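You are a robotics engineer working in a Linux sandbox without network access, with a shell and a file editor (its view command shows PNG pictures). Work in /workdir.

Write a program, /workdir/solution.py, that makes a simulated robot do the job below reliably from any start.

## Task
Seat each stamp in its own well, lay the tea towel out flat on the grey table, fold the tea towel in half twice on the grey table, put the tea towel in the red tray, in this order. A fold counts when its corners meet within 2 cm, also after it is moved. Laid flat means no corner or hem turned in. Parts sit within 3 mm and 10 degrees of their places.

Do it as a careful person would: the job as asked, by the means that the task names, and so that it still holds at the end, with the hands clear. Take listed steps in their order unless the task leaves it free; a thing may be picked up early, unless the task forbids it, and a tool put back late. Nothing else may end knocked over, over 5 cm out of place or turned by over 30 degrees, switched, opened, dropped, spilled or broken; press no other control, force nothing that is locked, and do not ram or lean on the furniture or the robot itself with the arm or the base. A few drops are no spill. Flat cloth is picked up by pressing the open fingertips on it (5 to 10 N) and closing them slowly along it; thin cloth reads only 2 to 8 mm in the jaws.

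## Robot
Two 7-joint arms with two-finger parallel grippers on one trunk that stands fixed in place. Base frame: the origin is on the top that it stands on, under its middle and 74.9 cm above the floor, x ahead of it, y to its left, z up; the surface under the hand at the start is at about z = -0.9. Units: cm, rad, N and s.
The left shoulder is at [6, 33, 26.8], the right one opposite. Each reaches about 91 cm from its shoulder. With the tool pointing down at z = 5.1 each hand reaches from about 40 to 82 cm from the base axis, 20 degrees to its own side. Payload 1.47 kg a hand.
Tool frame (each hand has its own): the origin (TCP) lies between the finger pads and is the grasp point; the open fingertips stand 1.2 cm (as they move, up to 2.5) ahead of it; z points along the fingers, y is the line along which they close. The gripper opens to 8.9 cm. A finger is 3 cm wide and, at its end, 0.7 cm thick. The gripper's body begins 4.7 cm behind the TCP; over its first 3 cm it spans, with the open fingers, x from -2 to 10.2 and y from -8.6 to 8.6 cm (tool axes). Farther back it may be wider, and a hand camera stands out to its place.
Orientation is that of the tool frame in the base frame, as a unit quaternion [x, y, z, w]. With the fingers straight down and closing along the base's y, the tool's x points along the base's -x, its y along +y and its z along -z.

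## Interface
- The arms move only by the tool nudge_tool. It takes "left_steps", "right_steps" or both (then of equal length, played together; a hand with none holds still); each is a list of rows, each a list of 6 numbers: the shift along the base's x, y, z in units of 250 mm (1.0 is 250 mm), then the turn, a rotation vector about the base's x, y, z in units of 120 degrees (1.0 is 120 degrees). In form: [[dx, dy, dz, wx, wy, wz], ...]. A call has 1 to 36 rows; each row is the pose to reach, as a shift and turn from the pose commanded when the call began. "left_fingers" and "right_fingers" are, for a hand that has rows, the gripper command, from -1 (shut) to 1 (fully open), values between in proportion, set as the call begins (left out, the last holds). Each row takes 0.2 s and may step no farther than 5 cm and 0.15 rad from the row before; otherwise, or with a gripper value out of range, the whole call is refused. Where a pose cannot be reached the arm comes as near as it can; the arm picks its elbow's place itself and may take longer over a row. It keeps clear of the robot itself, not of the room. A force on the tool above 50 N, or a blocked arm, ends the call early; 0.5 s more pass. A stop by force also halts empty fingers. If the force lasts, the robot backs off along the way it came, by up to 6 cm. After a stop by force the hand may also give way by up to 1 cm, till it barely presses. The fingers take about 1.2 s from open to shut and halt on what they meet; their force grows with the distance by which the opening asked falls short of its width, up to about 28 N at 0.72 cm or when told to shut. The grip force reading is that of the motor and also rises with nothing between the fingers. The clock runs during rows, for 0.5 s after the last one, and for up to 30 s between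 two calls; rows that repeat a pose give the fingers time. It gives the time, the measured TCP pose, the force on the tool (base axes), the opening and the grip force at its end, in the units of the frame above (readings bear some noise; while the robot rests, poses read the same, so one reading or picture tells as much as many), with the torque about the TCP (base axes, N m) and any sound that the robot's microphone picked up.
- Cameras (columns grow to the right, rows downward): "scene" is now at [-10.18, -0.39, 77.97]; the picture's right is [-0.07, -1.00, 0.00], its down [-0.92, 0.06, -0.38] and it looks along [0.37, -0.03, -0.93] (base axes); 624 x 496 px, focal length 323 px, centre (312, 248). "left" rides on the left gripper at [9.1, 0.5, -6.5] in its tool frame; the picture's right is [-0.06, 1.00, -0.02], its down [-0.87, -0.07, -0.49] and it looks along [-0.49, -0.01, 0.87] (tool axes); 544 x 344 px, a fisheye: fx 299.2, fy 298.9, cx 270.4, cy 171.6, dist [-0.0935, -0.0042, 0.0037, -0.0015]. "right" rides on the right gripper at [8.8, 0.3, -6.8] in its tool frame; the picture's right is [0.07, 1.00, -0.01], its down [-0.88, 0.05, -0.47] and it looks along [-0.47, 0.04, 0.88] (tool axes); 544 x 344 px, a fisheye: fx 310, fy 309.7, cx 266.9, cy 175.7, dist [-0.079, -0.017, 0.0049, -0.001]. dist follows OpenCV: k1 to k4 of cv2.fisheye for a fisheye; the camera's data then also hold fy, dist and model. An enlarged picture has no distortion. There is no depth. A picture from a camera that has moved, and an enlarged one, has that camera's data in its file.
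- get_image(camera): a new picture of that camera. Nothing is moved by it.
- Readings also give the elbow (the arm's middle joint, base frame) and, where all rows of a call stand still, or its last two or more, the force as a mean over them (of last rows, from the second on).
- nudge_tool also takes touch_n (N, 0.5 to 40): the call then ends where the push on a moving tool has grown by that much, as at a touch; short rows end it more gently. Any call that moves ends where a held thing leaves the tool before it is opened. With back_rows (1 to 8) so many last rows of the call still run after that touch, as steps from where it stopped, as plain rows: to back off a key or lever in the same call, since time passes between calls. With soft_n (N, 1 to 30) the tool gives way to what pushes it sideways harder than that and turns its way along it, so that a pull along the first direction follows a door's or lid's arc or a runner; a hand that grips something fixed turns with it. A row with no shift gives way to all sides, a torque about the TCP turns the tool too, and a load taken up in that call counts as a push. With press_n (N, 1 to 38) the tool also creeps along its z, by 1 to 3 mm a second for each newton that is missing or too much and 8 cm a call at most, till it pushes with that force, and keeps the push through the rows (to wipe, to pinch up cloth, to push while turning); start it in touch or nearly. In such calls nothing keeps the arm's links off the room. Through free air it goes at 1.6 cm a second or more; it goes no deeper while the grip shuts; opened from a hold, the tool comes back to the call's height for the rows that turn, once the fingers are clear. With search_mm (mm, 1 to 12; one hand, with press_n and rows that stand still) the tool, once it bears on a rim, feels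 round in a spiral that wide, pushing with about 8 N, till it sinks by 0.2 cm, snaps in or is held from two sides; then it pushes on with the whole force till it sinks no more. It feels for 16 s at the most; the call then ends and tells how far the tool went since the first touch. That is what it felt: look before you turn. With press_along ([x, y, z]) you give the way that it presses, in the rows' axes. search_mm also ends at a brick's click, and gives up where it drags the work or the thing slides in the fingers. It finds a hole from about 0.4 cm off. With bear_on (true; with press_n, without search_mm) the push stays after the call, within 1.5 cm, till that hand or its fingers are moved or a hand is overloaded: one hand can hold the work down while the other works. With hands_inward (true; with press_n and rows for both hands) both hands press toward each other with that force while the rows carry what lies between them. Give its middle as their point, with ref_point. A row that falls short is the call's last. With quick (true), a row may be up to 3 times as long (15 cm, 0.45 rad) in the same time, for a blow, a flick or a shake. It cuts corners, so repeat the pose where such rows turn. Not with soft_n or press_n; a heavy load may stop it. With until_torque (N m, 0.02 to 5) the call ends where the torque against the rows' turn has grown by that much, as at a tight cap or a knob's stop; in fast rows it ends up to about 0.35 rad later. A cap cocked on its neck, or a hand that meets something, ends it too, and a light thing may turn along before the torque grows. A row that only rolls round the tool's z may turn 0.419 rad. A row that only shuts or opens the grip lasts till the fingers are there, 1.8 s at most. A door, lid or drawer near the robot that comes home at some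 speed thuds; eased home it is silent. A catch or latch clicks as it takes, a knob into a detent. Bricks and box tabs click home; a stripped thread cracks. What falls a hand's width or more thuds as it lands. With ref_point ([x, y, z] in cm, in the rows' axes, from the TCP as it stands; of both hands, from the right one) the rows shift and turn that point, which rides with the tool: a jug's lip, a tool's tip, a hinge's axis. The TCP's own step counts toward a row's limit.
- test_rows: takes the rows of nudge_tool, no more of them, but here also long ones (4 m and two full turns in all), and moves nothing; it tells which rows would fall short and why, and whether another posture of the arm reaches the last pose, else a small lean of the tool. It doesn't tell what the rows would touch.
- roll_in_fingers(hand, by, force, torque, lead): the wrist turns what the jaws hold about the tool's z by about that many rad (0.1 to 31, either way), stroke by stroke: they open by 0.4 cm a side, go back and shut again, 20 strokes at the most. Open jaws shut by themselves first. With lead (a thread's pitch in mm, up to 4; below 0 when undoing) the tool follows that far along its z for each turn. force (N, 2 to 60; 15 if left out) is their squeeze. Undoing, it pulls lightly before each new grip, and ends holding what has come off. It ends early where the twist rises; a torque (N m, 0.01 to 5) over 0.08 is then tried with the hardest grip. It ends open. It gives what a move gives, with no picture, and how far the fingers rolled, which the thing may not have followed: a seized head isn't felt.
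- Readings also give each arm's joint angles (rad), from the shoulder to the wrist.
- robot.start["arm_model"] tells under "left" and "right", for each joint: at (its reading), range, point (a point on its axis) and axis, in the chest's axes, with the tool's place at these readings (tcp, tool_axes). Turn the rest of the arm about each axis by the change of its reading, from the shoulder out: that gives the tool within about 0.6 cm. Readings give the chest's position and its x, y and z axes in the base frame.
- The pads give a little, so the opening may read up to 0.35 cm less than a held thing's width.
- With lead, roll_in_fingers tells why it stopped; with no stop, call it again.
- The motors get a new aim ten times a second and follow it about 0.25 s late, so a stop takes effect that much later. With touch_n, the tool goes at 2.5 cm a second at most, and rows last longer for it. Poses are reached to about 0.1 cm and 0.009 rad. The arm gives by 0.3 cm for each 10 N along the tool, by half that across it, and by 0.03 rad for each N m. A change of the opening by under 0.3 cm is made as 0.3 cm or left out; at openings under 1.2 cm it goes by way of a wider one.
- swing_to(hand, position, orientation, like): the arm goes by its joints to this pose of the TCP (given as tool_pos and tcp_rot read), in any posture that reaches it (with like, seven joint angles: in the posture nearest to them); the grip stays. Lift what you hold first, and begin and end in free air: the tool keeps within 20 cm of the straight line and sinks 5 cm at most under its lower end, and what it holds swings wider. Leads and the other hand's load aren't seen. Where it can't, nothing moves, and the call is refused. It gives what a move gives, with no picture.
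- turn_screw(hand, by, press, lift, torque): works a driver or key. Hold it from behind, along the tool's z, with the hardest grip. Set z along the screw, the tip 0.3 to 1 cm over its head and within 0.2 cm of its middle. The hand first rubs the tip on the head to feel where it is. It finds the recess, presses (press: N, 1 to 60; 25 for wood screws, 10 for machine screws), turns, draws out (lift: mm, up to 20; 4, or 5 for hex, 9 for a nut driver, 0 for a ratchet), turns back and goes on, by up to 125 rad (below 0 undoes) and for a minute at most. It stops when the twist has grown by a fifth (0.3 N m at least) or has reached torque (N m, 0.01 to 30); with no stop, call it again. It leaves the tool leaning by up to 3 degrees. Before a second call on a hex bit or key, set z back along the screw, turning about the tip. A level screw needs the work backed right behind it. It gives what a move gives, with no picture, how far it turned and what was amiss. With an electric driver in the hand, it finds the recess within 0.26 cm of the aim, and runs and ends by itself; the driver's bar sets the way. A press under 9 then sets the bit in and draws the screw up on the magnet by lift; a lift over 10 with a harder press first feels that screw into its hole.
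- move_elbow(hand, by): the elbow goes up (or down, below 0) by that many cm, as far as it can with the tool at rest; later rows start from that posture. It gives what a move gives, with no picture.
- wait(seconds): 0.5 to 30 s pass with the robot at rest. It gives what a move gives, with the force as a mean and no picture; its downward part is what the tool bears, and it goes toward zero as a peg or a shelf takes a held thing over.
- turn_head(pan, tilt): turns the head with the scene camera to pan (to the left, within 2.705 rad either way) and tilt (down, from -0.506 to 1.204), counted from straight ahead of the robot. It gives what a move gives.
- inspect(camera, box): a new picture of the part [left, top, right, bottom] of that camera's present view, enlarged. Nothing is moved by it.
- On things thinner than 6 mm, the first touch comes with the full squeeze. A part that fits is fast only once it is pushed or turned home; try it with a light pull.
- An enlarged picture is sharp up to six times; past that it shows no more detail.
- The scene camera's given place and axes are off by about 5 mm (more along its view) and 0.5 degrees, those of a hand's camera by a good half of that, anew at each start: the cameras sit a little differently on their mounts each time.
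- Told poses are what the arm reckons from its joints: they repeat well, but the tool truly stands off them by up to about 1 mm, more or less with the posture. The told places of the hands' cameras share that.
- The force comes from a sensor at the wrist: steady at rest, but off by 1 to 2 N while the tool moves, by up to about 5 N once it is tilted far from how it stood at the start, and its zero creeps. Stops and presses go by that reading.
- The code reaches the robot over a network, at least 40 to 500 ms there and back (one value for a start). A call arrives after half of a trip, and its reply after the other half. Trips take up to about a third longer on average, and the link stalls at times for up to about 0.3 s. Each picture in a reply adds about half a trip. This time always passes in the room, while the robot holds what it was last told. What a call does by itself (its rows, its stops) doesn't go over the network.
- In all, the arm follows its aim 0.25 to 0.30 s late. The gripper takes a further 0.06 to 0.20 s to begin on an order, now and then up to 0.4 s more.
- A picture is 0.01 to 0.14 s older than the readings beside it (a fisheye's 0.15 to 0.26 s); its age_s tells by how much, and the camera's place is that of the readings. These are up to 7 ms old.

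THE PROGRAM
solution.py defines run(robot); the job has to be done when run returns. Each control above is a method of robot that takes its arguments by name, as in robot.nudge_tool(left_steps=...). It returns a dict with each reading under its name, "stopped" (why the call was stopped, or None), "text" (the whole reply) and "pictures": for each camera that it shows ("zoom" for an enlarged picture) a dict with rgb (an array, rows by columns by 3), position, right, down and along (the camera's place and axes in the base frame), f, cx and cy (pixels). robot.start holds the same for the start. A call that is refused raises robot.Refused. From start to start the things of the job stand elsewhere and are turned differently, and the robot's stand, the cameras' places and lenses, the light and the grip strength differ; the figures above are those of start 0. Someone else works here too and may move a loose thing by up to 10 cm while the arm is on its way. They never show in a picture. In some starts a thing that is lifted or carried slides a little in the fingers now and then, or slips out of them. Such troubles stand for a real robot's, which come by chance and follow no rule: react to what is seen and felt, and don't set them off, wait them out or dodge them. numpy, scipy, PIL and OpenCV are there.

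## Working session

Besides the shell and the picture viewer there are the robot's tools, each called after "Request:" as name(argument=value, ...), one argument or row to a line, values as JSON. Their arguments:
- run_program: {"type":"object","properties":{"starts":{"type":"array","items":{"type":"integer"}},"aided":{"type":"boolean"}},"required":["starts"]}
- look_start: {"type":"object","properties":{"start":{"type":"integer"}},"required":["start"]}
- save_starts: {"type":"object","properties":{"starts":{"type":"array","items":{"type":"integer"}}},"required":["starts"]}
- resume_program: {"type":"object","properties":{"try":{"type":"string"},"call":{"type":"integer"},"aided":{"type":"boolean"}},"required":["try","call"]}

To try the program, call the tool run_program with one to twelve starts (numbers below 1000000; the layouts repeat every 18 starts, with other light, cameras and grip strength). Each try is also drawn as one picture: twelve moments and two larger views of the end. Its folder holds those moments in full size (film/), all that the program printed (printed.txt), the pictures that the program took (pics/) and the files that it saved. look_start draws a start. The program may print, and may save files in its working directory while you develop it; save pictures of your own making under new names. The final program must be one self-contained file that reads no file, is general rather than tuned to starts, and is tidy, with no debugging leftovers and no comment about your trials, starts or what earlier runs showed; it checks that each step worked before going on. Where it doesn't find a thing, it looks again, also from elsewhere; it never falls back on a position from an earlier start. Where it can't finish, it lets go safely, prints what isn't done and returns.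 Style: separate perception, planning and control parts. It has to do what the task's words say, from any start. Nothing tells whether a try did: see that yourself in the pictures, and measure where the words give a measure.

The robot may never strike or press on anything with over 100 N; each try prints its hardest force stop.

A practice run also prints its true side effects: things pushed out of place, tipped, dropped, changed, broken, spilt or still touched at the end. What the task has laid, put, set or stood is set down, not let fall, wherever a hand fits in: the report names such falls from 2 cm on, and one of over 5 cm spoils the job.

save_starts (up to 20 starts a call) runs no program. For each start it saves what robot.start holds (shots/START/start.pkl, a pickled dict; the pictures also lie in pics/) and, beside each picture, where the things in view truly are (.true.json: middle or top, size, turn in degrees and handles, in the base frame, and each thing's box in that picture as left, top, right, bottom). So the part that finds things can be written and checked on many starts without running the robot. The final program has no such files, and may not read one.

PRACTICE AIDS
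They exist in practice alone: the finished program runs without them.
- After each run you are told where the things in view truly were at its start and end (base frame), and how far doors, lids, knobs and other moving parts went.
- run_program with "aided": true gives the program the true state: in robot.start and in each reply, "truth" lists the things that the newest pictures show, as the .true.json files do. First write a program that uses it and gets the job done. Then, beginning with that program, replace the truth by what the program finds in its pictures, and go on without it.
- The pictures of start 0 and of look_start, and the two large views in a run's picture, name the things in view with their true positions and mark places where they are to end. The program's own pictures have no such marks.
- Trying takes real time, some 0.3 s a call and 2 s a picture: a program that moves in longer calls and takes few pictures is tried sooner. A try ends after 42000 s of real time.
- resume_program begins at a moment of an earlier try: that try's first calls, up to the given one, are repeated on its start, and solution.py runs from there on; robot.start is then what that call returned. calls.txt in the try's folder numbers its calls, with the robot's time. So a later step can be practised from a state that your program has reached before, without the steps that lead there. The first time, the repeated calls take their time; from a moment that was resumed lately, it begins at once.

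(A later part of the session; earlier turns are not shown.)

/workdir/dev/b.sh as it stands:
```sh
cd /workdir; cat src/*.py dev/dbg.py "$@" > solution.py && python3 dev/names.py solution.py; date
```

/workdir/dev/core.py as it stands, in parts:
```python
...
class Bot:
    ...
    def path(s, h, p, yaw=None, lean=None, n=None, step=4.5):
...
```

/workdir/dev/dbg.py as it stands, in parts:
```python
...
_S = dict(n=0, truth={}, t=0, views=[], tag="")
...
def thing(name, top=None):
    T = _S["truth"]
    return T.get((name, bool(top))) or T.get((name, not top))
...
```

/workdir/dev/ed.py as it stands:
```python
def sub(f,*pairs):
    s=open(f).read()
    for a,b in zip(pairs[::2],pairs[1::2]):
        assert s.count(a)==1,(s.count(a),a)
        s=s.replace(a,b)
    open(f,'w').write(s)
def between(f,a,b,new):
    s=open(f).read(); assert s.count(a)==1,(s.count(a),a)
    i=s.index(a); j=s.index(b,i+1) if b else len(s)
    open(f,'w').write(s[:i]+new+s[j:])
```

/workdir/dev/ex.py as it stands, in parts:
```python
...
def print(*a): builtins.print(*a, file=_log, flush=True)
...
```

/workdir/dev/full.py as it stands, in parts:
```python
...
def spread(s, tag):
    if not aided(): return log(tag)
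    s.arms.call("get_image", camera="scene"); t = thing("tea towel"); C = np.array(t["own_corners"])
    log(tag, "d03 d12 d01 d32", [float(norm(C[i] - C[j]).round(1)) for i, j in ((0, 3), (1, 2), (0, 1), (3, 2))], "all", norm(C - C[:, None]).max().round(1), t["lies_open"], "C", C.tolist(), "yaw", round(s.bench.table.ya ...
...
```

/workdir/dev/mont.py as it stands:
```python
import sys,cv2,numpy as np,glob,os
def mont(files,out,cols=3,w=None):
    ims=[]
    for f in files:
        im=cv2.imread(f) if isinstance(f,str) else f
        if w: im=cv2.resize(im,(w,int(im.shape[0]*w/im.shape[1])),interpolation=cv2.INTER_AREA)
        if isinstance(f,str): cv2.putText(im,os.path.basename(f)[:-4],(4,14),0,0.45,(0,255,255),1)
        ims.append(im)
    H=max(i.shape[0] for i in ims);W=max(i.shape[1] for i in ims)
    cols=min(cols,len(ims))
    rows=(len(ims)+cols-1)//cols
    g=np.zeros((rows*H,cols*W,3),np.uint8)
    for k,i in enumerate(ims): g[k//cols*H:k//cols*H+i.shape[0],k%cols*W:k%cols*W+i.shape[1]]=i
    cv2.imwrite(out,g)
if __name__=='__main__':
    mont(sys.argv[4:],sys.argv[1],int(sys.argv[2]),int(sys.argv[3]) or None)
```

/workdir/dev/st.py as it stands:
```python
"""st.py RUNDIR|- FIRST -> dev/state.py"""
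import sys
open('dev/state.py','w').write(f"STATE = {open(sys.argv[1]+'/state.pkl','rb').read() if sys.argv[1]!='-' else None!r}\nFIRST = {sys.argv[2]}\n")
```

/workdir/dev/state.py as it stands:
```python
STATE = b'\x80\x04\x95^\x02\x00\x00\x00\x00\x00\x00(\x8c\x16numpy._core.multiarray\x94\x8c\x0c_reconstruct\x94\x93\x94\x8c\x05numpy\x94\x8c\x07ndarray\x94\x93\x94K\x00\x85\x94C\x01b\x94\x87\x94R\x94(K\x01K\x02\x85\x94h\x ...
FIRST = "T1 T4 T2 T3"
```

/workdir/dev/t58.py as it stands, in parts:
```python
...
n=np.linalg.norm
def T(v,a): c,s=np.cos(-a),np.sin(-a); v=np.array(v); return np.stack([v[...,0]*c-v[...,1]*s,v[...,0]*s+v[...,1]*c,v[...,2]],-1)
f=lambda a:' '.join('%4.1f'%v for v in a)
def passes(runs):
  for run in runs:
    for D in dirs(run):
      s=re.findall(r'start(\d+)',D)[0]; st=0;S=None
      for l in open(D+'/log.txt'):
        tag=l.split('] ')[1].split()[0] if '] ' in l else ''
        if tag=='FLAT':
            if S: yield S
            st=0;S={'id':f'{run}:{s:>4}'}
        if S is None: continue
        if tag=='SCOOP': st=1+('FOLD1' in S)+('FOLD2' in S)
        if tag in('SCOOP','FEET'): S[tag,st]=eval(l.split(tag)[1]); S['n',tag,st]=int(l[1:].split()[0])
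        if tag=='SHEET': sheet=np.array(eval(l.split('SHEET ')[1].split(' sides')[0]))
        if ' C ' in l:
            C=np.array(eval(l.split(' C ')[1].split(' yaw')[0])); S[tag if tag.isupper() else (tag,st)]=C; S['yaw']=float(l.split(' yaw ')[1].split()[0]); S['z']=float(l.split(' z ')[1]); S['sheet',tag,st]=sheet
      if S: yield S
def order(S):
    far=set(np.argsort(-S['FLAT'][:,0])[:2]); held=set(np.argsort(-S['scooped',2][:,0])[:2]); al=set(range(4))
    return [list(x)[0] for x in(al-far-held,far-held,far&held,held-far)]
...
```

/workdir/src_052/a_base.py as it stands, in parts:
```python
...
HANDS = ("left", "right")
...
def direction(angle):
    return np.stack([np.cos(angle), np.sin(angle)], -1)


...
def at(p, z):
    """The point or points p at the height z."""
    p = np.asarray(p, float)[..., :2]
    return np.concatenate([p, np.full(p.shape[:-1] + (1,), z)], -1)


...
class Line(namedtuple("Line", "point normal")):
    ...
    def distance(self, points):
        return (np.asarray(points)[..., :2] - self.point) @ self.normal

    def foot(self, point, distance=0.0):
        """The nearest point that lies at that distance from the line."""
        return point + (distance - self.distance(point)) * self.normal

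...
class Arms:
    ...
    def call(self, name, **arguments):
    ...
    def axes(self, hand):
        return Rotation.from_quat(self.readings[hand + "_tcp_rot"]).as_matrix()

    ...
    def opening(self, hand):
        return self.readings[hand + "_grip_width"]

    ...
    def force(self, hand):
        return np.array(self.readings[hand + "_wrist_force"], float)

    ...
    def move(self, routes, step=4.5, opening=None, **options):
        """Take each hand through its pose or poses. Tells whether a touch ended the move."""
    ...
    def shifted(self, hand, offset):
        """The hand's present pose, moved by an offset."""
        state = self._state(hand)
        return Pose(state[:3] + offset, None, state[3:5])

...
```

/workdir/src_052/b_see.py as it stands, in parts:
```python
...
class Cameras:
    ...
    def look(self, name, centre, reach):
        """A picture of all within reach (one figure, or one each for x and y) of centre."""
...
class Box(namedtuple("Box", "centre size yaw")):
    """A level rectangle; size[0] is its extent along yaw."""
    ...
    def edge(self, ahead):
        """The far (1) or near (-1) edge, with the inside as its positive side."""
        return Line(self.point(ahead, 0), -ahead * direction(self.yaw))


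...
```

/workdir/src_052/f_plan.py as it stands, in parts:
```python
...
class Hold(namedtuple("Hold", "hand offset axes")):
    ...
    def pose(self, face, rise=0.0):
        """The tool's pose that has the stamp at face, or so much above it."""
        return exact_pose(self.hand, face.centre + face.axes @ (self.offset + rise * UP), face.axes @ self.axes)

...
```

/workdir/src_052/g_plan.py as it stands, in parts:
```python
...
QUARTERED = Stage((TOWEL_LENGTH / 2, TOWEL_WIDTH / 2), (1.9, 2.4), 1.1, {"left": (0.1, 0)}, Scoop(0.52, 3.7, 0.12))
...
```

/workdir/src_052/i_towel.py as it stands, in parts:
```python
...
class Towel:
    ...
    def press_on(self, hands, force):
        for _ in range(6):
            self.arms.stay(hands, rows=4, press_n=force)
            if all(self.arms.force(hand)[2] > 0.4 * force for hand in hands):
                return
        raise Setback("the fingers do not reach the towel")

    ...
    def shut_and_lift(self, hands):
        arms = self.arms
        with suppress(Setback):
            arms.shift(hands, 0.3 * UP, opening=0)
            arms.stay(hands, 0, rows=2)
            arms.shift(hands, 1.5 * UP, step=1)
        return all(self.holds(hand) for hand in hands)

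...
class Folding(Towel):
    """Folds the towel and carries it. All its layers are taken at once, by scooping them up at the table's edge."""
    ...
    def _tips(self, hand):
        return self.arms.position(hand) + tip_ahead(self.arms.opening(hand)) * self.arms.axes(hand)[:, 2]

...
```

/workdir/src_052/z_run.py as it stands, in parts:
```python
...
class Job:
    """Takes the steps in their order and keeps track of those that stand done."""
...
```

```bash
cd /workdir && sed -i "s/st=0;S=None$/st=0;S=None;sheet=None/" dev/t58.py && python3 dev/t58.py 041 052
```

```text
id | lip C D | placed x: A B | rel x: A B C D | laid x A B C D | y placed A B C D | y laid | z laid
041:  25 |  1.6  1.8 | -3.6 -2.6 | -3.6 -2.5 -2.6 -2.8 | -3.5 -2.4 -2.6 -2.7 | y  1.7  1.1  0.4  1.3 |  1.8  1.5  0.7  1.3 | z  0.1  0.3  0.5  0.8 | 1.4
041:  29 |  1.6  1.8 | -3.6 -3.0 | -3.6 -3.0 -2.7 -2.9 | -3.5 -2.9 -2.7 -2.8 | y  1.4  1.7  0.3  0.7 |  1.5  1.8  0.6  1.0 | z  0.0  0.2  0.8  1.1 | 1.4
041:  41 |  1.9  1.9 | -3.4 -3.3 | -3.5 -3.3 -2.7 -2.8 | -3.4 -3.3 -2.7 -2.7 | y  0.8  1.4  1.4  1.3 |  0.8  1.4  1.9  1.7 | z  0.0  0.1  0.1  0.5 | 1.3
041:  47 |  1.6  1.6 | -3.4 -2.6 | -3.4 -2.6 -2.5 -2.4 | -3.3 -2.5 -2.4 -2.3 | y  1.2  1.2  1.0  0.5 |  1.3  1.3  1.2  0.8 | z  0.1  0.3  0.9  0.8 | 1.3
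041:  64 |  1.5  1.5 | -3.7 -3.0 | -3.7 -3.0 -2.6 -2.6 | -3.6 -3.0 -2.6 -2.6 | y  1.6  1.4  1.7  1.5 |  1.6  1.6  1.9  1.7 | z  0.1  0.2  0.3  0.7 | 1.2
041:  65 |  1.9  1.9 | -2.8 -2.8 | -2.7 -2.7 -2.6 -2.6 | -2.9 -2.9 -2.7 -2.8 | y  1.3  1.1  0.2  1.0 |  1.2  1.2  0.1  0.9 | z  0.1  0.3  1.4  1.7 | 1.7
041:  66 |  1.9  1.8 | -3.7 -2.9 | -3.7 -3.0 -2.8 -2.6 | -3.7 -2.9 -2.8 -2.5 | y  1.2  1.0  0.7  1.3 |  1.2  1.1  0.9  1.3 | z  0.2  0.3  0.6  0.9 | 1.4
041:  67 |  1.4  1.6 | -3.2 -3.2 | -3.2 -3.2 -2.8 -2.8 | -3.2 -3.1 -2.7 -2.7 | y  1.7  1.5  1.4  1.6 |  1.6  1.4  1.3  1.4 | z  0.1  0.3  0.5  0.6 | 0.8
041:  69 |  1.9  1.6 | -3.7 -3.8 | -3.8 -3.8 -2.8 -2.6 | -3.7 -3.7 -2.8 -2.6 | y  1.1  0.8  1.1  1.2 |  1.0  0.9  1.2  1.4 | z  0.1  0.3  0.3  0.5 | 1.2
041:  70 |  1.7  1.6 | -3.7 -3.2 | -3.7 -3.1 -2.8 -2.7 | -3.7 -3.1 -2.8 -2.8 | y  1.3  1.1  0.8  1.2 |  1.3  1.1  1.0  1.2 | z  0.1  0.3  0.5  0.8 | 1.1
041:  71 |  1.5  1.8 | -2.7 -2.5 | -2.6 -2.4 -2.7 -2.8 | -2.6 -2.4 -2.6 -2.7 | y  1.9  1.6  1.3  1.6 |  1.9  1.7  1.3  1.6 | z  0.1  0.2  0.3  0.6 | 0.6
052:1002 |  1.9  2.0 | -2.8 -1.8 | -2.8 -1.7 -3.0 -3.1 | -2.7 -1.7 -2.9 -3.0 | y  1.3  1.2  0.9  0.9 |  1.3  1.2  1.0  0.9 | z  0.1  0.3  0.1  0.6 | 1.4
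052:1010 |  3.0  1.5 | -3.4 -2.6 | -3.3 -2.6 -4.1 -2.7 | -3.3 -2.7 -4.1 -2.7 | y  1.4  1.2  0.8  1.3 |  1.5  1.3  0.9  1.3 | z  0.0  0.2  0.0  0.7 | 1.6
052:1011 |  3.0  1.8 | -3.2 -3.5 | -3.2 -3.5 -4.1 -2.6 | -3.3 -3.5 -4.2 -2.7 | y  1.1  0.3  1.1  1.2 |  1.2  0.3  1.4  1.6 | z  0.1  0.3  0.4  0.5 | 1.5
052:1012 |  2.4  2.5 | -3.5 -3.6 | -3.4 -3.5 -3.8 -3.2 | -3.4 -3.7 -3.8 -3.5 | y  1.3  1.4  1.3  0.4 |  1.4  1.5  1.5  0.5 | z  0.1  0.3  0.6  0.8 | 1.1
052:1014 |  1.9  1.8 | -3.2 -2.7 | -3.2 -2.6 -2.9 -2.6 | -3.1 -2.6 -2.9 -2.6 | y  1.7  1.5  1.3  0.9 |  1.7  1.6  1.7  1.3 | z  0.1  0.3  0.4  0.7 | 0.9
052:1021 |  1.9  1.7 | -3.1 -2.8 | -3.0 -2.8 -3.0 -2.7 | -3.0 -2.8 -3.0 -2.8 | y  1.6  1.5  1.0  0.6 |  1.6  1.5  1.5  1.0 | z  0.1  0.3  0.4  0.8 | 0.9
052:1021 |  1.8  1.9 | -3.3 -3.4 | -3.3 -3.4 -2.7 -2.7 | -3.3 -3.4 -2.8 -2.7 | y  1.6  1.1  1.1  1.1 |  1.7  1.3  1.5  1.4 | z  0.4  0.4  0.8  0.9 | 0.9
052:1035 |  2.4  1.5 | -1.8 -2.0 | -1.6 -1.8 -3.7 -2.8 | -1.6 -1.7 -3.7 -2.8 | y  1.5  1.5  0.7  1.8 |  1.6  1.6  0.4  1.1 | z  0.1  0.3  0.1  1.0 | 2.4
052:1035 |  2.8  1.7 | -2.8 -2.5 | -2.8 -2.6 -4.0 -2.2 | -2.7 -2.6 -4.0 -3.0 | y  1.6  1.5  2.1  2.1 |  1.7  1.5  2.1  1.8 | z  0.1  0.6  0.1  0.9 | 1.6
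052:1049 |  1.2  1.5 | -2.7 -2.4 | -2.6 -2.3 -2.7 -2.7 | -2.6 -2.3 -2.7 -3.2 | y  1.3  1.7 -0.9  1.2 |  1.4  1.7 -0.4  1.3 | z  0.1  0.2  0.4  1.5 | 2.1
052:1049 |  2.1  2.0 | -2.2 -2.5 | -2.2 -2.5 -2.8 -2.7 | -2.2 -2.4 -2.9 -2.9 | y  1.8  1.8  0.9  2.2 |  1.8  1.8  1.2  1.9 | z  0.1  0.2  0.2  1.0 | 1.2
052:1056 |  1.7  2.0 | -3.2 -2.9 | -3.1 -2.9 -2.8 -2.9 | -3.0 -2.9 -2.7 -3.0 | y  1.6  1.4  0.7  1.0 |  1.7  1.5  1.0  1.3 | z  0.2  0.9  1.1  1.3 | 1.2
052:1056 |  2.6  1.0 | -3.3 -2.4 | -3.3 -2.3 -3.1 -1.3 | -3.2 -2.3 -3.1 -1.5 | y  1.8  0.9  0.8  1.3 |  1.8  0.9  1.0  1.0 | z  0.1  0.7  0.7  1.6 | 2.4
052:1059 |  1.9  1.8 | -2.5 -2.9 | -2.5 -2.7 -3.0 -2.4 | -2.4 -2.7 -2.9 -2.5 | y  0.7  1.4  0.3  1.7 |  0.8  1.5  0.5  1.7 | z  0.1  0.9  1.0  1.4 | 1.6
052:1096 |  1.8  1.8 | -2.5 -1.6 | -2.5 -1.8 -2.7 -2.8 | -2.4 -1.7 -2.8 -2.9 | y  1.3  1.4  0.1  1.1 |  1.2  1.4  0.4  1.4 | z  0.1  0.6  0.1  0.5 | 1.6
```

```bash
cd /workdir && cat > dev/t59.py <<'E'
"""loading: corners A B C D (bottom to top) before and after, along the packet (x toward the open end), and the lip"""
import sys; sys.path.insert(0,'dev')
from t58 import *
print('id | before x | lip | after x | before y | after y | z released | z loaded | spread before, after, xy')
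for S in passes(sys.argv[1:]):
    if 'LOADED' not in S: continue
    o=order(S); tip=np.array(S['FEET',3][1][1]); B=-T(S['FOLD2'][o]-S['FOLD2'][o[0]],S['yaw']); P=T(S['placed',3][o]-tip,S['yaw']); L=T(S['LOADED'][o]-S['LOADED'][o[0]],S['yaw'])
    print(S['id'],'|',f(B[1:,0]),'|',f(P[:,2]),'|',f(L[1:,0]),'| y',f(B[1:,1]),'|',f(L[1:,1]),'| z',f(S['released',3][o,2][2:]-S['z']),'|',f(S['LOADED'][o,2]-S['z']),'| %.1f %.1f %.1f'%(n(B-B[:,None],axis=-1).max(),n(L-L[:,None],axis=-1).max(),n((L-L[:,None])[...,:2],axis=-1).max()),*[h[2] for h in S['FEET',3]])
E
python3 dev/t59.py 041 052
```

```text
id | before x | lip | after x | before y | after y | z released | z loaded | spread before, after, xy
041:  25 | -1.1 -0.9 -0.8 |  1.7  2.1  2.7  2.9 | -0.2 -0.8 -0.8 | y  0.3  1.1  0.4 | -0.1  1.1  0.4 | z  0.9  1.1 |  0.5  0.6  0.9  1.1 | 1.5 1.5 1.4 1.33 0.44
041:  29 | -0.6 -0.9 -0.7 |  2.3  2.6  2.5  2.7 | -0.3 -0.7 -0.7 | y -0.3  0.9  0.5 |  0.1  1.2  0.6 | z  1.1  1.4 |  0.4  0.6  1.1  1.4 | 1.5 1.6 1.4 0.36 0.39
041:  41 | -0.1 -0.7 -0.7 |  0.8  3.1  2.9  3.2 |  0.8  0.6  0.5 | y -0.6 -1.1 -0.9 |  0.5 -0.5 -0.6 | z  2.0  2.5 |  0.4  2.2  2.0  2.5 | 1.3 2.1 1.1 0.65 0.48
041:  47 | -0.8 -0.9 -1.0 |  2.0  2.3  2.7  2.7 | -0.3 -1.0 -1.2 | y -0.1  0.1  0.5 | -0.3  0.0  0.3 | z  1.3  1.4 |  0.5  0.6  1.3  1.4 | 1.3 1.5 1.2 0.43 0.43
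041:  64 | -0.7 -1.0 -1.1 |  1.7  1.8  1.9  1.9 | -0.4 -0.7 -0.6 | y -0.0 -0.3 -0.2 |  0.3 -0.1  0.0 | z  0.8  1.2 |  0.5  0.7  0.8  1.2 | 1.3 0.9 0.7 0.59 0.43
041:  65 | -0.0 -0.2 -0.1 |  2.4  2.6  2.9  3.1 |  0.0 -0.6 -0.6 | y -0.0  1.1  0.3 |  0.0  1.1  0.4 | z  1.8  2.0 |  0.6  0.8  1.8  2.0 | 1.8 1.7 1.3 0.4 0.44
041:  66 | -0.8 -0.9 -1.2 |  2.9  2.4  2.7  2.6 | -0.7 -1.2 -1.5 | y  0.1  0.3 -0.1 | -0.6 -0.3 -0.9 | z  0.8  1.2 |  0.6  0.6  0.8  1.2 | 1.4 1.8 1.7 0.44 0.44
041:  67 | -0.1 -0.5 -0.5 |  1.9  2.7  2.6  2.9 | -0.3 -0.5 -0.6 | y  0.2  0.4  0.3 |  0.1 -0.3 -0.5 | z  1.3  1.7 |  1.1  1.2  1.3  1.7 | 0.8 1.0 0.8 0.43 0.55
041:  69 | -0.0 -0.9 -1.2 |  1.2  3.4  2.7  2.6 | -0.1 -1.1 -1.2 | y  0.1 -0.3 -0.4 |  0.6  0.3 -0.0 | z  1.0  1.2 |  0.5  0.9  1.0  1.2 | 1.3 1.4 1.3 1.16 0.48
041:  70 | -0.6 -0.9 -0.9 |  2.1  2.8  2.6  2.4 | -0.3 -1.0 -1.2 | y  0.1  0.2  0.0 | -0.2  0.0 -0.2 | z  0.8  1.2 |  0.5  0.6  0.8  1.2 | 1.1 1.4 1.2 1.09 0.43
041:  71 | -0.2 -0.0  0.1 |  2.4  2.5  3.2  3.5 | -0.3 -0.5 -0.4 | y  0.2  0.6  0.3 |  0.2  0.7  0.3 | z  1.0  1.1 |  0.6  0.7  1.0  1.1 | 0.6 0.9 0.9 1.12 0.44
052:1002 | -1.0  0.2  0.3 |  2.0  2.0  3.4  3.5 | -0.4  0.2  0.1 | y  0.1  0.3  0.4 | -0.1  0.1 -0.0 | z  0.7  1.1 |  0.5  0.6  0.7  1.1 | 1.4 0.7 0.6 0.35 0.45
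052:1010 | -0.7  0.8 -0.7 | -0.1  2.0  2.2  2.8 |  0.1  0.4  0.5 | y  0.2  0.5  0.2 | -0.7  0.9 -0.6 | z  1.2  2.3 |  0.4  0.5  0.4  1.2 | 1.6 1.6 1.6 1.05 0.47
052:1011 |  0.2  0.8 -0.6 |  2.6  3.1  4.0  2.9 | -0.1 -0.1 -1.7 | y  0.9 -0.1 -0.4 |  0.7 -0.3 -0.7 | z  1.0  1.3 |  0.5  0.7  1.0  1.1 | 1.5 2.2 2.1 0.35 0.47
052:1012 |  0.1  0.2 -0.1 |  1.3  1.9  2.6  3.0 |  0.3  0.4  0.2 | y -0.1 -0.2  0.9 | -0.1 -0.2  0.6 | z  1.1  1.3 |  0.5  0.8  1.1  1.2 | 1.1 0.9 0.8 0.64 0.44
052:1021 | -0.2 -0.0 -0.2 | -1.5  2.4  2.9  3.0 |  2.5  2.5  2.4 | y  0.1  0.1  0.6 | -8.2 -8.4 -8.1 | z  0.7  1.0 |  0.5  0.5  0.7  1.0 | 0.9 8.8 8.8 1.12 1.36
052:1021 |  0.2 -0.5 -0.5 | -0.8  0.4  2.9  2.9 |  0.2 -0.2 -0.3 | y  0.4  0.3  0.4 | -0.5 -0.5 -0.7 | z  1.4  1.8 |  0.5  0.5  1.0  1.1 | 0.9 1.0 0.8 1.2 1.24
052:1035 |  0.1  2.1  1.1 |  1.1  1.3  3.3  2.9 | -0.2  0.9  0.2 | y -0.0  1.1  0.5 | -0.2  0.9  0.2 | z  0.8  1.5 |  0.5  0.6  0.7  1.4 | 2.4 1.6 1.6 0.39 0.47
052:1035 | -0.2  1.3  0.3 | -1.5 -0.4  1.6  2.8 |  0.1 -2.0 -2.6 | y  0.1 -0.4 -0.2 | -0.3 -5.3 -5.0 | z  0.5  1.3 |  0.5  1.3  0.5  1.0 | 1.7 5.7 5.7 0.36 1.2
052:1049 | -0.3  0.1  0.5 |  2.4  2.8  3.1  3.9 | -0.0 -0.4  0.0 | y -0.3  1.8  0.1 | -0.2  1.7  0.1 | z  0.9  2.0 |  0.6  0.7  0.9  1.9 | 2.1 2.0 1.9 0.35 0.52
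052:1049 |  0.2  0.7  0.7 | -0.3  0.8  1.8  4.4 |  0.8  1.4  1.5 | y -0.0  0.6 -0.2 | -1.3 -2.0 -2.8 | z  0.6  2.9 |  0.5  0.7  0.5  1.8 | 1.2 3.4 3.2 0.41 1.04
052:1056 | -0.1 -0.3  0.0 |  3.0  3.1  3.1  3.5 | -0.2 -0.4 -0.4 | y  0.2  0.7  0.4 |  0.2  0.7  0.3 | z  1.6  1.9 |  0.6  1.2  1.4  1.7 | 1.2 1.2 0.8 0.41 0.43
052:1056 | -0.9 -0.1 -1.7 |  2.9  2.3  3.4  2.2 | -0.9 -0.4 -2.1 | y  0.8  0.9  0.8 |  0.7  0.9  0.4 | z  1.1  1.9 |  0.6  0.9  1.0  1.7 | 2.4 2.4 2.1 0.41 0.43
052:1059 |  0.3  0.5  0.1 |  2.3  3.3  3.9  3.8 |  0.4  0.4 -0.2 | y -0.7  0.4 -0.9 | -0.2  0.7 -0.2 | z  1.8  2.2 |  0.5  1.6  1.5  1.8 | 1.6 1.3 1.1 0.39 0.43
```

```bash
cd /workdir && for s in 1021 1035 1049 1010 1012; do echo $s; grep "LEAN\|SEEN 1" runs/052_start$s/log.txt | cut -c1-260 | awk 'NR%6==5||NR%6==0'; done; for s in 41 69 25 70; do echo $s; grep "LEAN\|SEEN 1" runs/041_start$s/log.txt | cut -c1-260 | tail -2; done
```

```text
1021
[474 t=740] SEEN 1 [([0.2, 1.0], []), ([0.3, -0.0], [[-0.7, 1.0], [-0.2, 0.3], [-0.6, 0.4], [-0.4, 0.4]])]
[476 t=742] LEAN 0.36
[1082 t=1695] SEEN 1 [([0.2, 0.8], []), ([-0.0, -0.1], [[-0.7, 0.7], [-0.1, 0.8], [-0.3, 0.4], [-0.7, 0.8]])]
[1084 t=1698] LEAN 0.36
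1035
[734 t=1203] SEEN 1 [([-0.4, -0.7], []), ([0.3, 0.2], [[-1.1, 0.4], [-2.3, -0.1], [-2.2, 0.0], [-0.2, 0.9]])]
[736 t=1207] LEAN 0.52
[1128 t=1835] SEEN 1 [([-0.9, 0.3], []), ([0.2, 0.0], [[-1.8, 0.7], [-0.4, 0.0], [-1.3, 0.4], [-1.6, 0.6]])]
[1130 t=1839] LEAN 0.52
1049
[472 t=688] SEEN 1 [([0.1, 0.3], []), ([-0.8, -0.4], [[0.1, 0.9], [-0.3, 0.8], [-0.7, 0.5], [-0.1, 2.5]])]
[474 t=690] LEAN 0.52
[1160 t=1696] SEEN 1 [([-0.5, 0.1], []), ([0.2, -0.6], [[-0.6, 0.7], [-0.3, 1.3], [-0.1, 0.7], [-0.8, 0.6]])]
[1162 t=1700] LEAN 0.52
1010
[1015 t=1569] SEEN 1 [([-0.3, 0.4], [[0.3, -0.5], [-0.1, -0.1]]), ([-0.1, 0.5], [])]
[1017 t=1572] LEAN 0.36
1012
[720 t=1132] SEEN 1 [([0.3, 0.4], [[-0.3, -0.3], [0.4, -0.7]]), ([-0.1, 0.1], [])]
[722 t=1134] LEAN 0.38
41
[498 t=790] SEEN 1 [([-0.2, 0.3], []), ([0.2, -0.3], [[-0.8, 0.6], [-0.2, 1.6], [-0.3, 0.9], [-0.9, 0.4]])]
[500 t=793] LEAN 0.52
69
[559 t=887] SEEN 1 [([0.5, 0.7], []), ([0.1, -0.9], [[-1.2, 0.4], [-0.0, 0.7], [-0.1, 0.9], [-0.9, 0.6]])]
[561 t=890] LEAN 0.52
25
[507 t=819] SEEN 1 [([0.0, 0.4], []), ([0.1, -0.6], [[-1.0, 1.1], [-0.1, 0.5], [-1.2, 0.7], [-1.1, 1.6]])]
[509 t=822] LEAN 0.46
70
[501 t=817] SEEN 1 [([0.4, 0.8], []), ([0.5, -0.4], [[-1.2, 0.6], [-0.3, 0.5], [-0.9, 0.6], [-1.1, 0.8]])]
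[503 t=820] LEAN 0.51
```

```bash
cd /workdir
cat > dev/e31.py <<'E'
# resumed just before the loading scoop: watch it
def run(robot):
    try:
        j = Job(robot); b = j.bench; arms = b.arms
        t, bo, b.z, b.cameras.errors, b.cameras.greys = pickle.loads(STATE); b.table, b.board = Box(*t), Box(*bo); b.arms.wall = b.table.edge(-1)
        f = Folding(b, j.tray); yaw = b.table.yaw; edge = b.table.edge(1)
        def finger(h, which):
            u = arms.axes(h)[:, 1]; return f._tips(h) + which * arms.opening(h) / 2 * u * np.sign(u[0])
        def rel(p): return [round(float(-edge.distance(p)), 1), round(float(p[2] - b.z), 1)]
        def show(tag, pics=True):
            _S["tag"] = tag
            if pics: b.cameras.look("right", f._tips("right"), 4.5)
            else: arms.call("get_image", camera="scene")
            C = np.array(thing("tea towel")["own_corners"])
            print(tag, "near", rel(finger("right", -1)), "far", rel(finger("right", 1)), "C", [rel(c) for c in C], [round(float(arms.force(h)[2])) for h in HANDS], [arms.opening(h) for h in HANDS])
        lean = np.arcsin(abs(arms.axes("right")[2, 1])); scoop = QUARTERED.scoop._replace(lean=lean)
        def V0():
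            f.press_on(HANDS, 5)
            for width in (arms.opening("right"), 4.3, 3.5, 2.85, 2.2, 1.25):
                inside = 0.1 + width / 2 * np.sin(scoop.lean) ** 2
                arms.move({hand: arms.shifted(hand, at((inside - edge.distance(f._tips(hand))) * edge.normal, 0)) for hand in HANDS}, 0.4, width, press_n=5)
                show(f"w{width}")
        print("lean", lean); show("start")
        for name in FIRST.split(): locals()[name]()
        f.shut_and_lift(HANDS); show("shut")
    except Exception as e: print("END", repr(e), traceback.format_exc()[-500:])
E
python3 dev/st.py runs/052_start1021 '"V0"'; sh dev/b.sh dev/full.py dev/state.py dev/e31.py
```

```text
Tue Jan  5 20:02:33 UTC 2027
```

Request:
resume_program(
  try="052_start1021",
  call=476,
  aided=true,
)

```text
start 1021: the program ran to its end; ended at 770 s after 30 calls; force stops 0; side effects: gift tray was pushed out of place; tea towel is still touched; picture: runs/054_start1021/film.png
truly, at the start (base frame, cm): yellow star stamp middle [49.1, -45.7, 1.8], turned 59.0 degrees; green triangle stamp middle [54.8, -34.2, 1.3], turned 81.0 degrees; red round stamp middle [42.9, -51.0, 1.7], turned -143.0 degrees; blue square stamp middle [47.1, -37.9, 1.8], turned 73.0 degrees; teal hexagon stamp middle [44.0, -32.1, 1.8], turned 153.0 degrees; pink heart stamp middle [42.3, -38.6, 1.8], turned 48.0 degrees; tea towel middle [35.1, -4.3, 1.5], its own corners [[21.5, -7.3, -0.6], [34.2, -10.3, -0.6], [43.0, 4.0, -0.6], [28.8, -4.9, 4.6]], 20% lying open; grey table top [21.9, -3.3, -0.7], turned -95.0 degrees; red tray top [45.7, 23.0, -0.3], turned -87.0 degrees; wooden stamp holder middle [30.3, -40.1, 0.6], turned 90.0 degrees; grey project board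 middle [37.4, -40.1, -0.2], turned 90.0 degrees; red tray middle [45.7, 23.0, 0.9], turned 93.0 degrees
truly, at the end (base frame, cm): blue square stamp middle [32.0, -45.3, 2.5], turned 92.0 degrees; tea towel middle [54.7, -0.6, 0.1], its own corners [[61.6, -9.1, 3.5], [61.6, -9.5, 2.7], [61.6, -9.5, 3.1], [61.7, -9.4, 3.6]], 23% lying open; grey table top [21.9, -3.3, -0.7], turned -95.0 degrees; red tray top [40.7, 24.0, -0.3], turned -95.0 degrees; red tray middle [40.7, 24.0, 0.9], turned 85.0 degrees; grey project board middle [36.1, -39.7, -0.2], turned 92.0 degrees
lean 0.359772231672792
start near [-4.6, 1.4] far [1.8, -1.0] C [[-1.6, 0.8], [-1.2, 0.1], [-1.5, 0.3], [-1.3, 0.4]] [0, 0] [6.88, 6.88]
w6.8 near [-3.8, 0.4] far [2.6, -2.0] C [[-0.7, 1.4], [-0.2, 0.1], [-0.5, 0.3], [-0.4, 0.7]] [8, 6] [6.84, 6.84]
w4.3 near [-2.6, 0.3] far [1.8, -1.3] C [[0.4, 1.6], [1.1, 0.1], [0.8, 0.3], [0.8, 0.9]] [18, 17] [4.64, 4.64]
w3.5 near [-1.9, 0.3] far [1.5, -1.0] C [[1.2, 1.5], [1.7, 0.2], [1.5, 0.4], [1.5, 0.8]] [10, 11] [3.72, 3.64]
w2.85 near [-1.6, 0.3] far [1.2, -0.7] C [[1.2, 1.9], [1.5, 0.5], [1.2, 0.5], [1.6, 1.4]] [12, 11] [2.88, 3.0]
w2.2 near [-1.2, 0.4] far [0.9, -0.4] C [[1.1, 2.3], [1.4, 1.2], [1.3, 1.3], [1.5, 2.0]] [8, 9] [2.28, 2.32]
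w1.25 near [-0.7, 0.4] far [0.7, -0.1] C [[0.9, 2.8], [1.1, 1.5], [1.3, 2.1], [1.5, 2.6]] [7, 8] [1.4, 1.48]
shut near [-0.4, 1.6] far [0.0, 1.4] C [[0.7, 4.2], [0.7, 3.4], [0.7, 3.8], [0.8, 4.3]] [0, 0] [0.4, 0.44]
```

```bash
cd /workdir && python3 dev/vw.py 54 1021 '.' 4 400
```

```text
8
```

View /workdir/out/m.png

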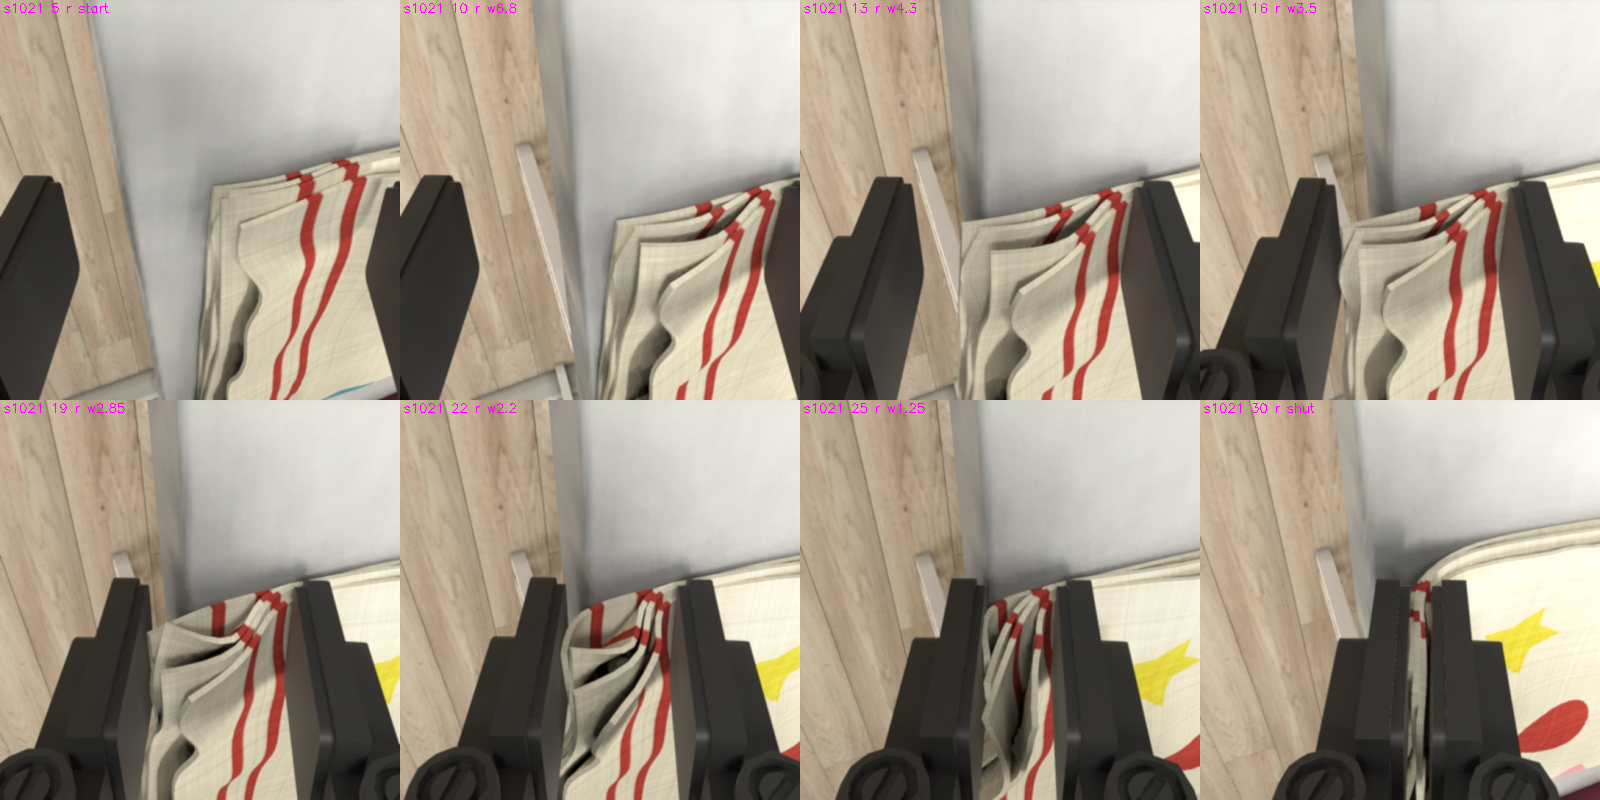

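```bash
cd /workdir && python3 - <<'E'
import sys; sys.path.insert(0,'dev')
from ed import *
sub('dev/e31.py','''        print("lean", lean); show("start")''','''        def plain(widths):
            f.press_on(HANDS, 5)
            for width in widths:
                inside = 0.1 + width / 2 * np.sin(scoop.lean) ** 2
                arms.move({hand: arms.shifted(hand, at((inside - edge.distance(f._tips(hand))) * edge.normal, 0)) for hand in HANDS}, 0.4, width, press_n=5)
                if width < 2.3 and (width > 2.1 or width < 1.3): show(f"w{width}", False)
        def V1(): plain((arms.opening("right"), 3.5, 2.2, 1.25))
        def V2(): plain((arms.opening("right"), 4.2, 3.8, 3.4, 3.0, 2.6, 2.2, 1.7, 1.25))
        def stop(width, lean, inside, force=5):
            poses = {}
            for h in HANDS:
                near = finger(h, -1); near = at(edge.foot(near[:2], inside), near[2])
                poses[h] = scoop.pose(h, near + width / 2 * at(np.cos(lean) * direction(yaw), -np.sin(lean)), yaw, lean, width)
            arms.move(poses, 0.4, width, press_n=force)
            if width < 2.3 and (width > 2.1 or width < 1.3): show(f"w{width}", False)
        def V3():
            f.press_on(HANDS, 5)
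            for a in ((5.0, lean, 0.6), (3.4, lean, 0.6), (2.2, lean, 0.6), (1.25, lean, 0.6)): stop(*a)
        def V4():
            f.press_on(HANDS, 5)
            for a in ((5.0, lean, 0.6), (3.6, lean, 0.6), (3.4, 0.08, 0.6), (2.2, 0.15, 0.6), (1.25, 0.3, 0.6)): stop(*a)''')
E
python3 dev/st.py runs/052_start1021 '"V1"'; sh dev/b.sh dev/full.py dev/state.py dev/e31.py
```

```text
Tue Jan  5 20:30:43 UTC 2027
```

Request:
resume_program(
  try="052_start1021",
  call=476,
  aided=true,
)

```text
start 1021: the program ran to its end; ended at 758 s after 16 calls; force stops 0; side effects: gift tray was pushed out of place; tea towel is still touched; picture: runs/055_start1021/film.png
truly, at the start (base frame, cm): yellow star stamp middle [49.1, -45.7, 1.8], turned 59.0 degrees; green triangle stamp middle [54.8, -34.2, 1.3], turned 81.0 degrees; red round stamp middle [42.9, -51.0, 1.7], turned -143.0 degrees; blue square stamp middle [47.1, -37.9, 1.8], turned 73.0 degrees; teal hexagon stamp middle [44.0, -32.1, 1.8], turned 153.0 degrees; pink heart stamp middle [42.3, -38.6, 1.8], turned 48.0 degrees; tea towel middle [35.1, -4.3, 1.5], its own corners [[21.5, -7.3, -0.6], [34.2, -10.3, -0.6], [43.0, 4.0, -0.6], [28.8, -4.9, 4.6]], 20% lying open; grey table top [21.9, -3.3, -0.7], turned -95.0 degrees; red tray top [45.7, 23.0, -0.3], turned -87.0 degrees; wooden stamp holder middle [30.3, -40.1, 0.6], turned 90.0 degrees; grey project board middle [37.4, -40.1, -0.2], turned 90.0 degrees; red tray middle [45.7, 23.0, 0.9], turned 93.0 degrees
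truly, at the end (base frame, cm): blue square stamp middle [32.0, -45.3, 2.5], turned 92.0 degrees; tea towel middle [54.8, -0.9, 0.1], its own corners [[61.9, -9.1, 3.6], [61.9, -9.1, 2.7], [61.9, -8.9, 3.1], [62.0, -9.1, 3.5]], 23% lying open; grey table top [21.9, -3.3, -0.7], turned -95.0 degrees; red tray top [40.7, 24.0, -0.3], turned -95.0 degrees; red tray middle [40.7, 24.0, 0.9], turned 85.0 degrees; grey project board middle [36.1, -39.7, -0.2], turned 92.0 degrees
w2.2 near [-1.2, 0.3] far [1.0, -0.5] C [[1.4, 2.2], [1.7, 1.3], [1.8, 1.5], [1.8, 1.7]] [19, 19] [2.4, 2.44]
w1.25 near [-0.6, 0.4] far [0.7, -0.1] C [[1.1, 3.1], [1.4, 2.0], [1.6, 2.4], [1.7, 2.7]] [9, 9] [1.36, 1.4]
shut near [-0.2, 1.4] far [0.2, 1.2] C [[1.0, 4.3], [1.0, 3.4], [1.0, 3.8], [1.1, 4.2]] [0, 0] [0.4, 0.44]
```

```bash
cd /workdir && python3 dev/st.py runs/052_start1021 '"V3"'; sh dev/b.sh dev/full.py dev/state.py dev/e31.py
```

```text
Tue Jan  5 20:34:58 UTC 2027
```

Request:
resume_program(
  try="052_start1021",
  call=476,
  aided=true,
)

```text
start 1021: the program ran to its end; ended at 758 s after 16 calls; force stops 0; side effects: gift tray was pushed out of place; tea towel is still touched; picture: runs/056_start1021/film.png
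truly, at the start (base frame, cm): yellow star stamp middle [49.1, -45.7, 1.8], turned 59.0 degrees; green triangle stamp middle [54.8, -34.2, 1.3], turned 81.0 degrees; red round stamp middle [42.9, -51.0, 1.7], turned -143.0 degrees; blue square stamp middle [47.1, -37.9, 1.8], turned 73.0 degrees; teal hexagon stamp middle [44.0, -32.1, 1.8], turned 153.0 degrees; pink heart stamp middle [42.3, -38.6, 1.8], turned 48.0 degrees; tea towel middle [35.1, -4.3, 1.5], its own corners [[21.5, -7.3, -0.6], [34.2, -10.3, -0.6], [43.0, 4.0, -0.6], [28.8, -4.9, 4.6]], 20% lying open; grey table top [21.9, -3.3, -0.7], turned -95.0 degrees; red tray top [45.7, 23.0, -0.3], turned -87.0 degrees; wooden stamp holder middle [30.3, -40.1, 0.6], turned 90.0 degrees; grey project board middle [37.4, -40.1, -0.2], turned 90.0 degrees; red tray middle [45.7, 23.0, 0.9], turned 93.0 degrees
truly, at the end (base frame, cm): blue square stamp middle [32.0, -45.3, 2.5], turned 92.0 degrees; tea towel middle [54.8, -1.0, 0.0], its own corners [[61.7, -9.0, 3.8], [61.1, -9.1, 1.1], [61.9, -8.8, 3.0], [62.1, -9.2, 3.5]], 22% lying open; grey table top [21.9, -3.3, -0.7], turned -95.0 degrees; red tray top [40.7, 24.0, -0.3], turned -95.0 degrees; red tray middle [40.7, 24.0, 0.9], turned 85.0 degrees; grey project board middle [36.1, -39.7, -0.2], turned 92.0 degrees
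w2.2 near [-0.6, 0.4] far [1.4, -0.4] C [[1.2, 2.8], [1.6, 0.5], [2.0, 1.6], [2.1, 1.8]] [5, 7] [2.2, 2.2]
w1.25 near [-0.5, 0.4] far [0.7, -0.1] C [[0.6, 3.1], [0.8, 0.5], [1.4, 2.0], [1.5, 2.3]] [3, 5] [1.4, 1.36]
shut near [-0.3, 1.7] far [0.3, 1.5] C [[0.8, 4.5], [0.2, 1.8], [1.0, 3.7], [1.2, 4.2]] [0, 0] [0.52, 0.64]
```

```bash
cd /workdir && python3 dev/st.py runs/052_start1021 '"V4"'; sh dev/b.sh dev/full.py dev/state.py dev/e31.py
```

```text
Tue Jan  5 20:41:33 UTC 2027
```

Request:
resume_program(
  try="052_start1021",
  call=476,
  aided=true,
)

```text
start 1021: the program ran to its end; ended at 761 s after 17 calls; force stops 0; side effects: gift tray was pushed out of place; tea towel is still touched; picture: runs/057_start1021/film.png
truly, at the start (base frame, cm): yellow star stamp middle [49.1, -45.7, 1.8], turned 59.0 degrees; green triangle stamp middle [54.8, -34.2, 1.3], turned 81.0 degrees; red round stamp middle [42.9, -51.0, 1.7], turned -143.0 degrees; blue square stamp middle [47.1, -37.9, 1.8], turned 73.0 degrees; teal hexagon stamp middle [44.0, -32.1, 1.8], turned 153.0 degrees; pink heart stamp middle [42.3, -38.6, 1.8], turned 48.0 degrees; tea towel middle [35.1, -4.3, 1.5], its own corners [[21.5, -7.3, -0.6], [34.2, -10.3, -0.6], [43.0, 4.0, -0.6], [28.8, -4.9, 4.6]], 20% lying open; grey table top [21.9, -3.3, -0.7], turned -95.0 degrees; red tray top [45.7, 23.0, -0.3], turned -87.0 degrees; wooden stamp holder middle [30.3, -40.1, 0.6], turned 90.0 degrees; grey project board middle [37.4, -40.1, -0.2], turned 90.0 degrees; red tray middle [45.7, 23.0, 0.9], turned 93.0 degrees
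truly, at the end (base frame, cm): blue square stamp middle [32.0, -45.3, 2.5], turned 92.0 degrees; tea towel middle [54.8, -0.8, -0.2], its own corners [[61.5, -9.1, 3.8], [62.7, -9.6, -2.2], [61.5, -8.2, 2.6], [61.8, -9.0, 3.8]], 23% lying open; grey table top [21.9, -3.3, -0.7], turned -95.0 degrees; red tray top [40.7, 24.0, -0.3], turned -95.0 degrees; red tray middle [40.7, 24.0, 0.9], turned 85.0 degrees; grey project board middle [36.1, -39.7, -0.2], turned 92.0 degrees
w2.2 near [-0.6, 0.4] far [1.7, 0.1] C [[1.0, 2.9], [2.2, -0.7], [1.7, 1.7], [1.8, 1.9]] [6, 6] [2.12, 2.24]
w1.25 near [-0.6, 0.5] far [0.7, 0.1] C [[0.3, 3.2], [1.4, -0.9], [1.1, 1.7], [1.2, 2.6]] [4, 6] [1.24, 1.36]
shut near [-0.3, 1.8] far [0.1, 1.7] C [[0.6, 4.5], [1.8, -1.5], [0.5, 3.3], [0.9, 4.5]] [1, 0] [0.32, 0.4]
```

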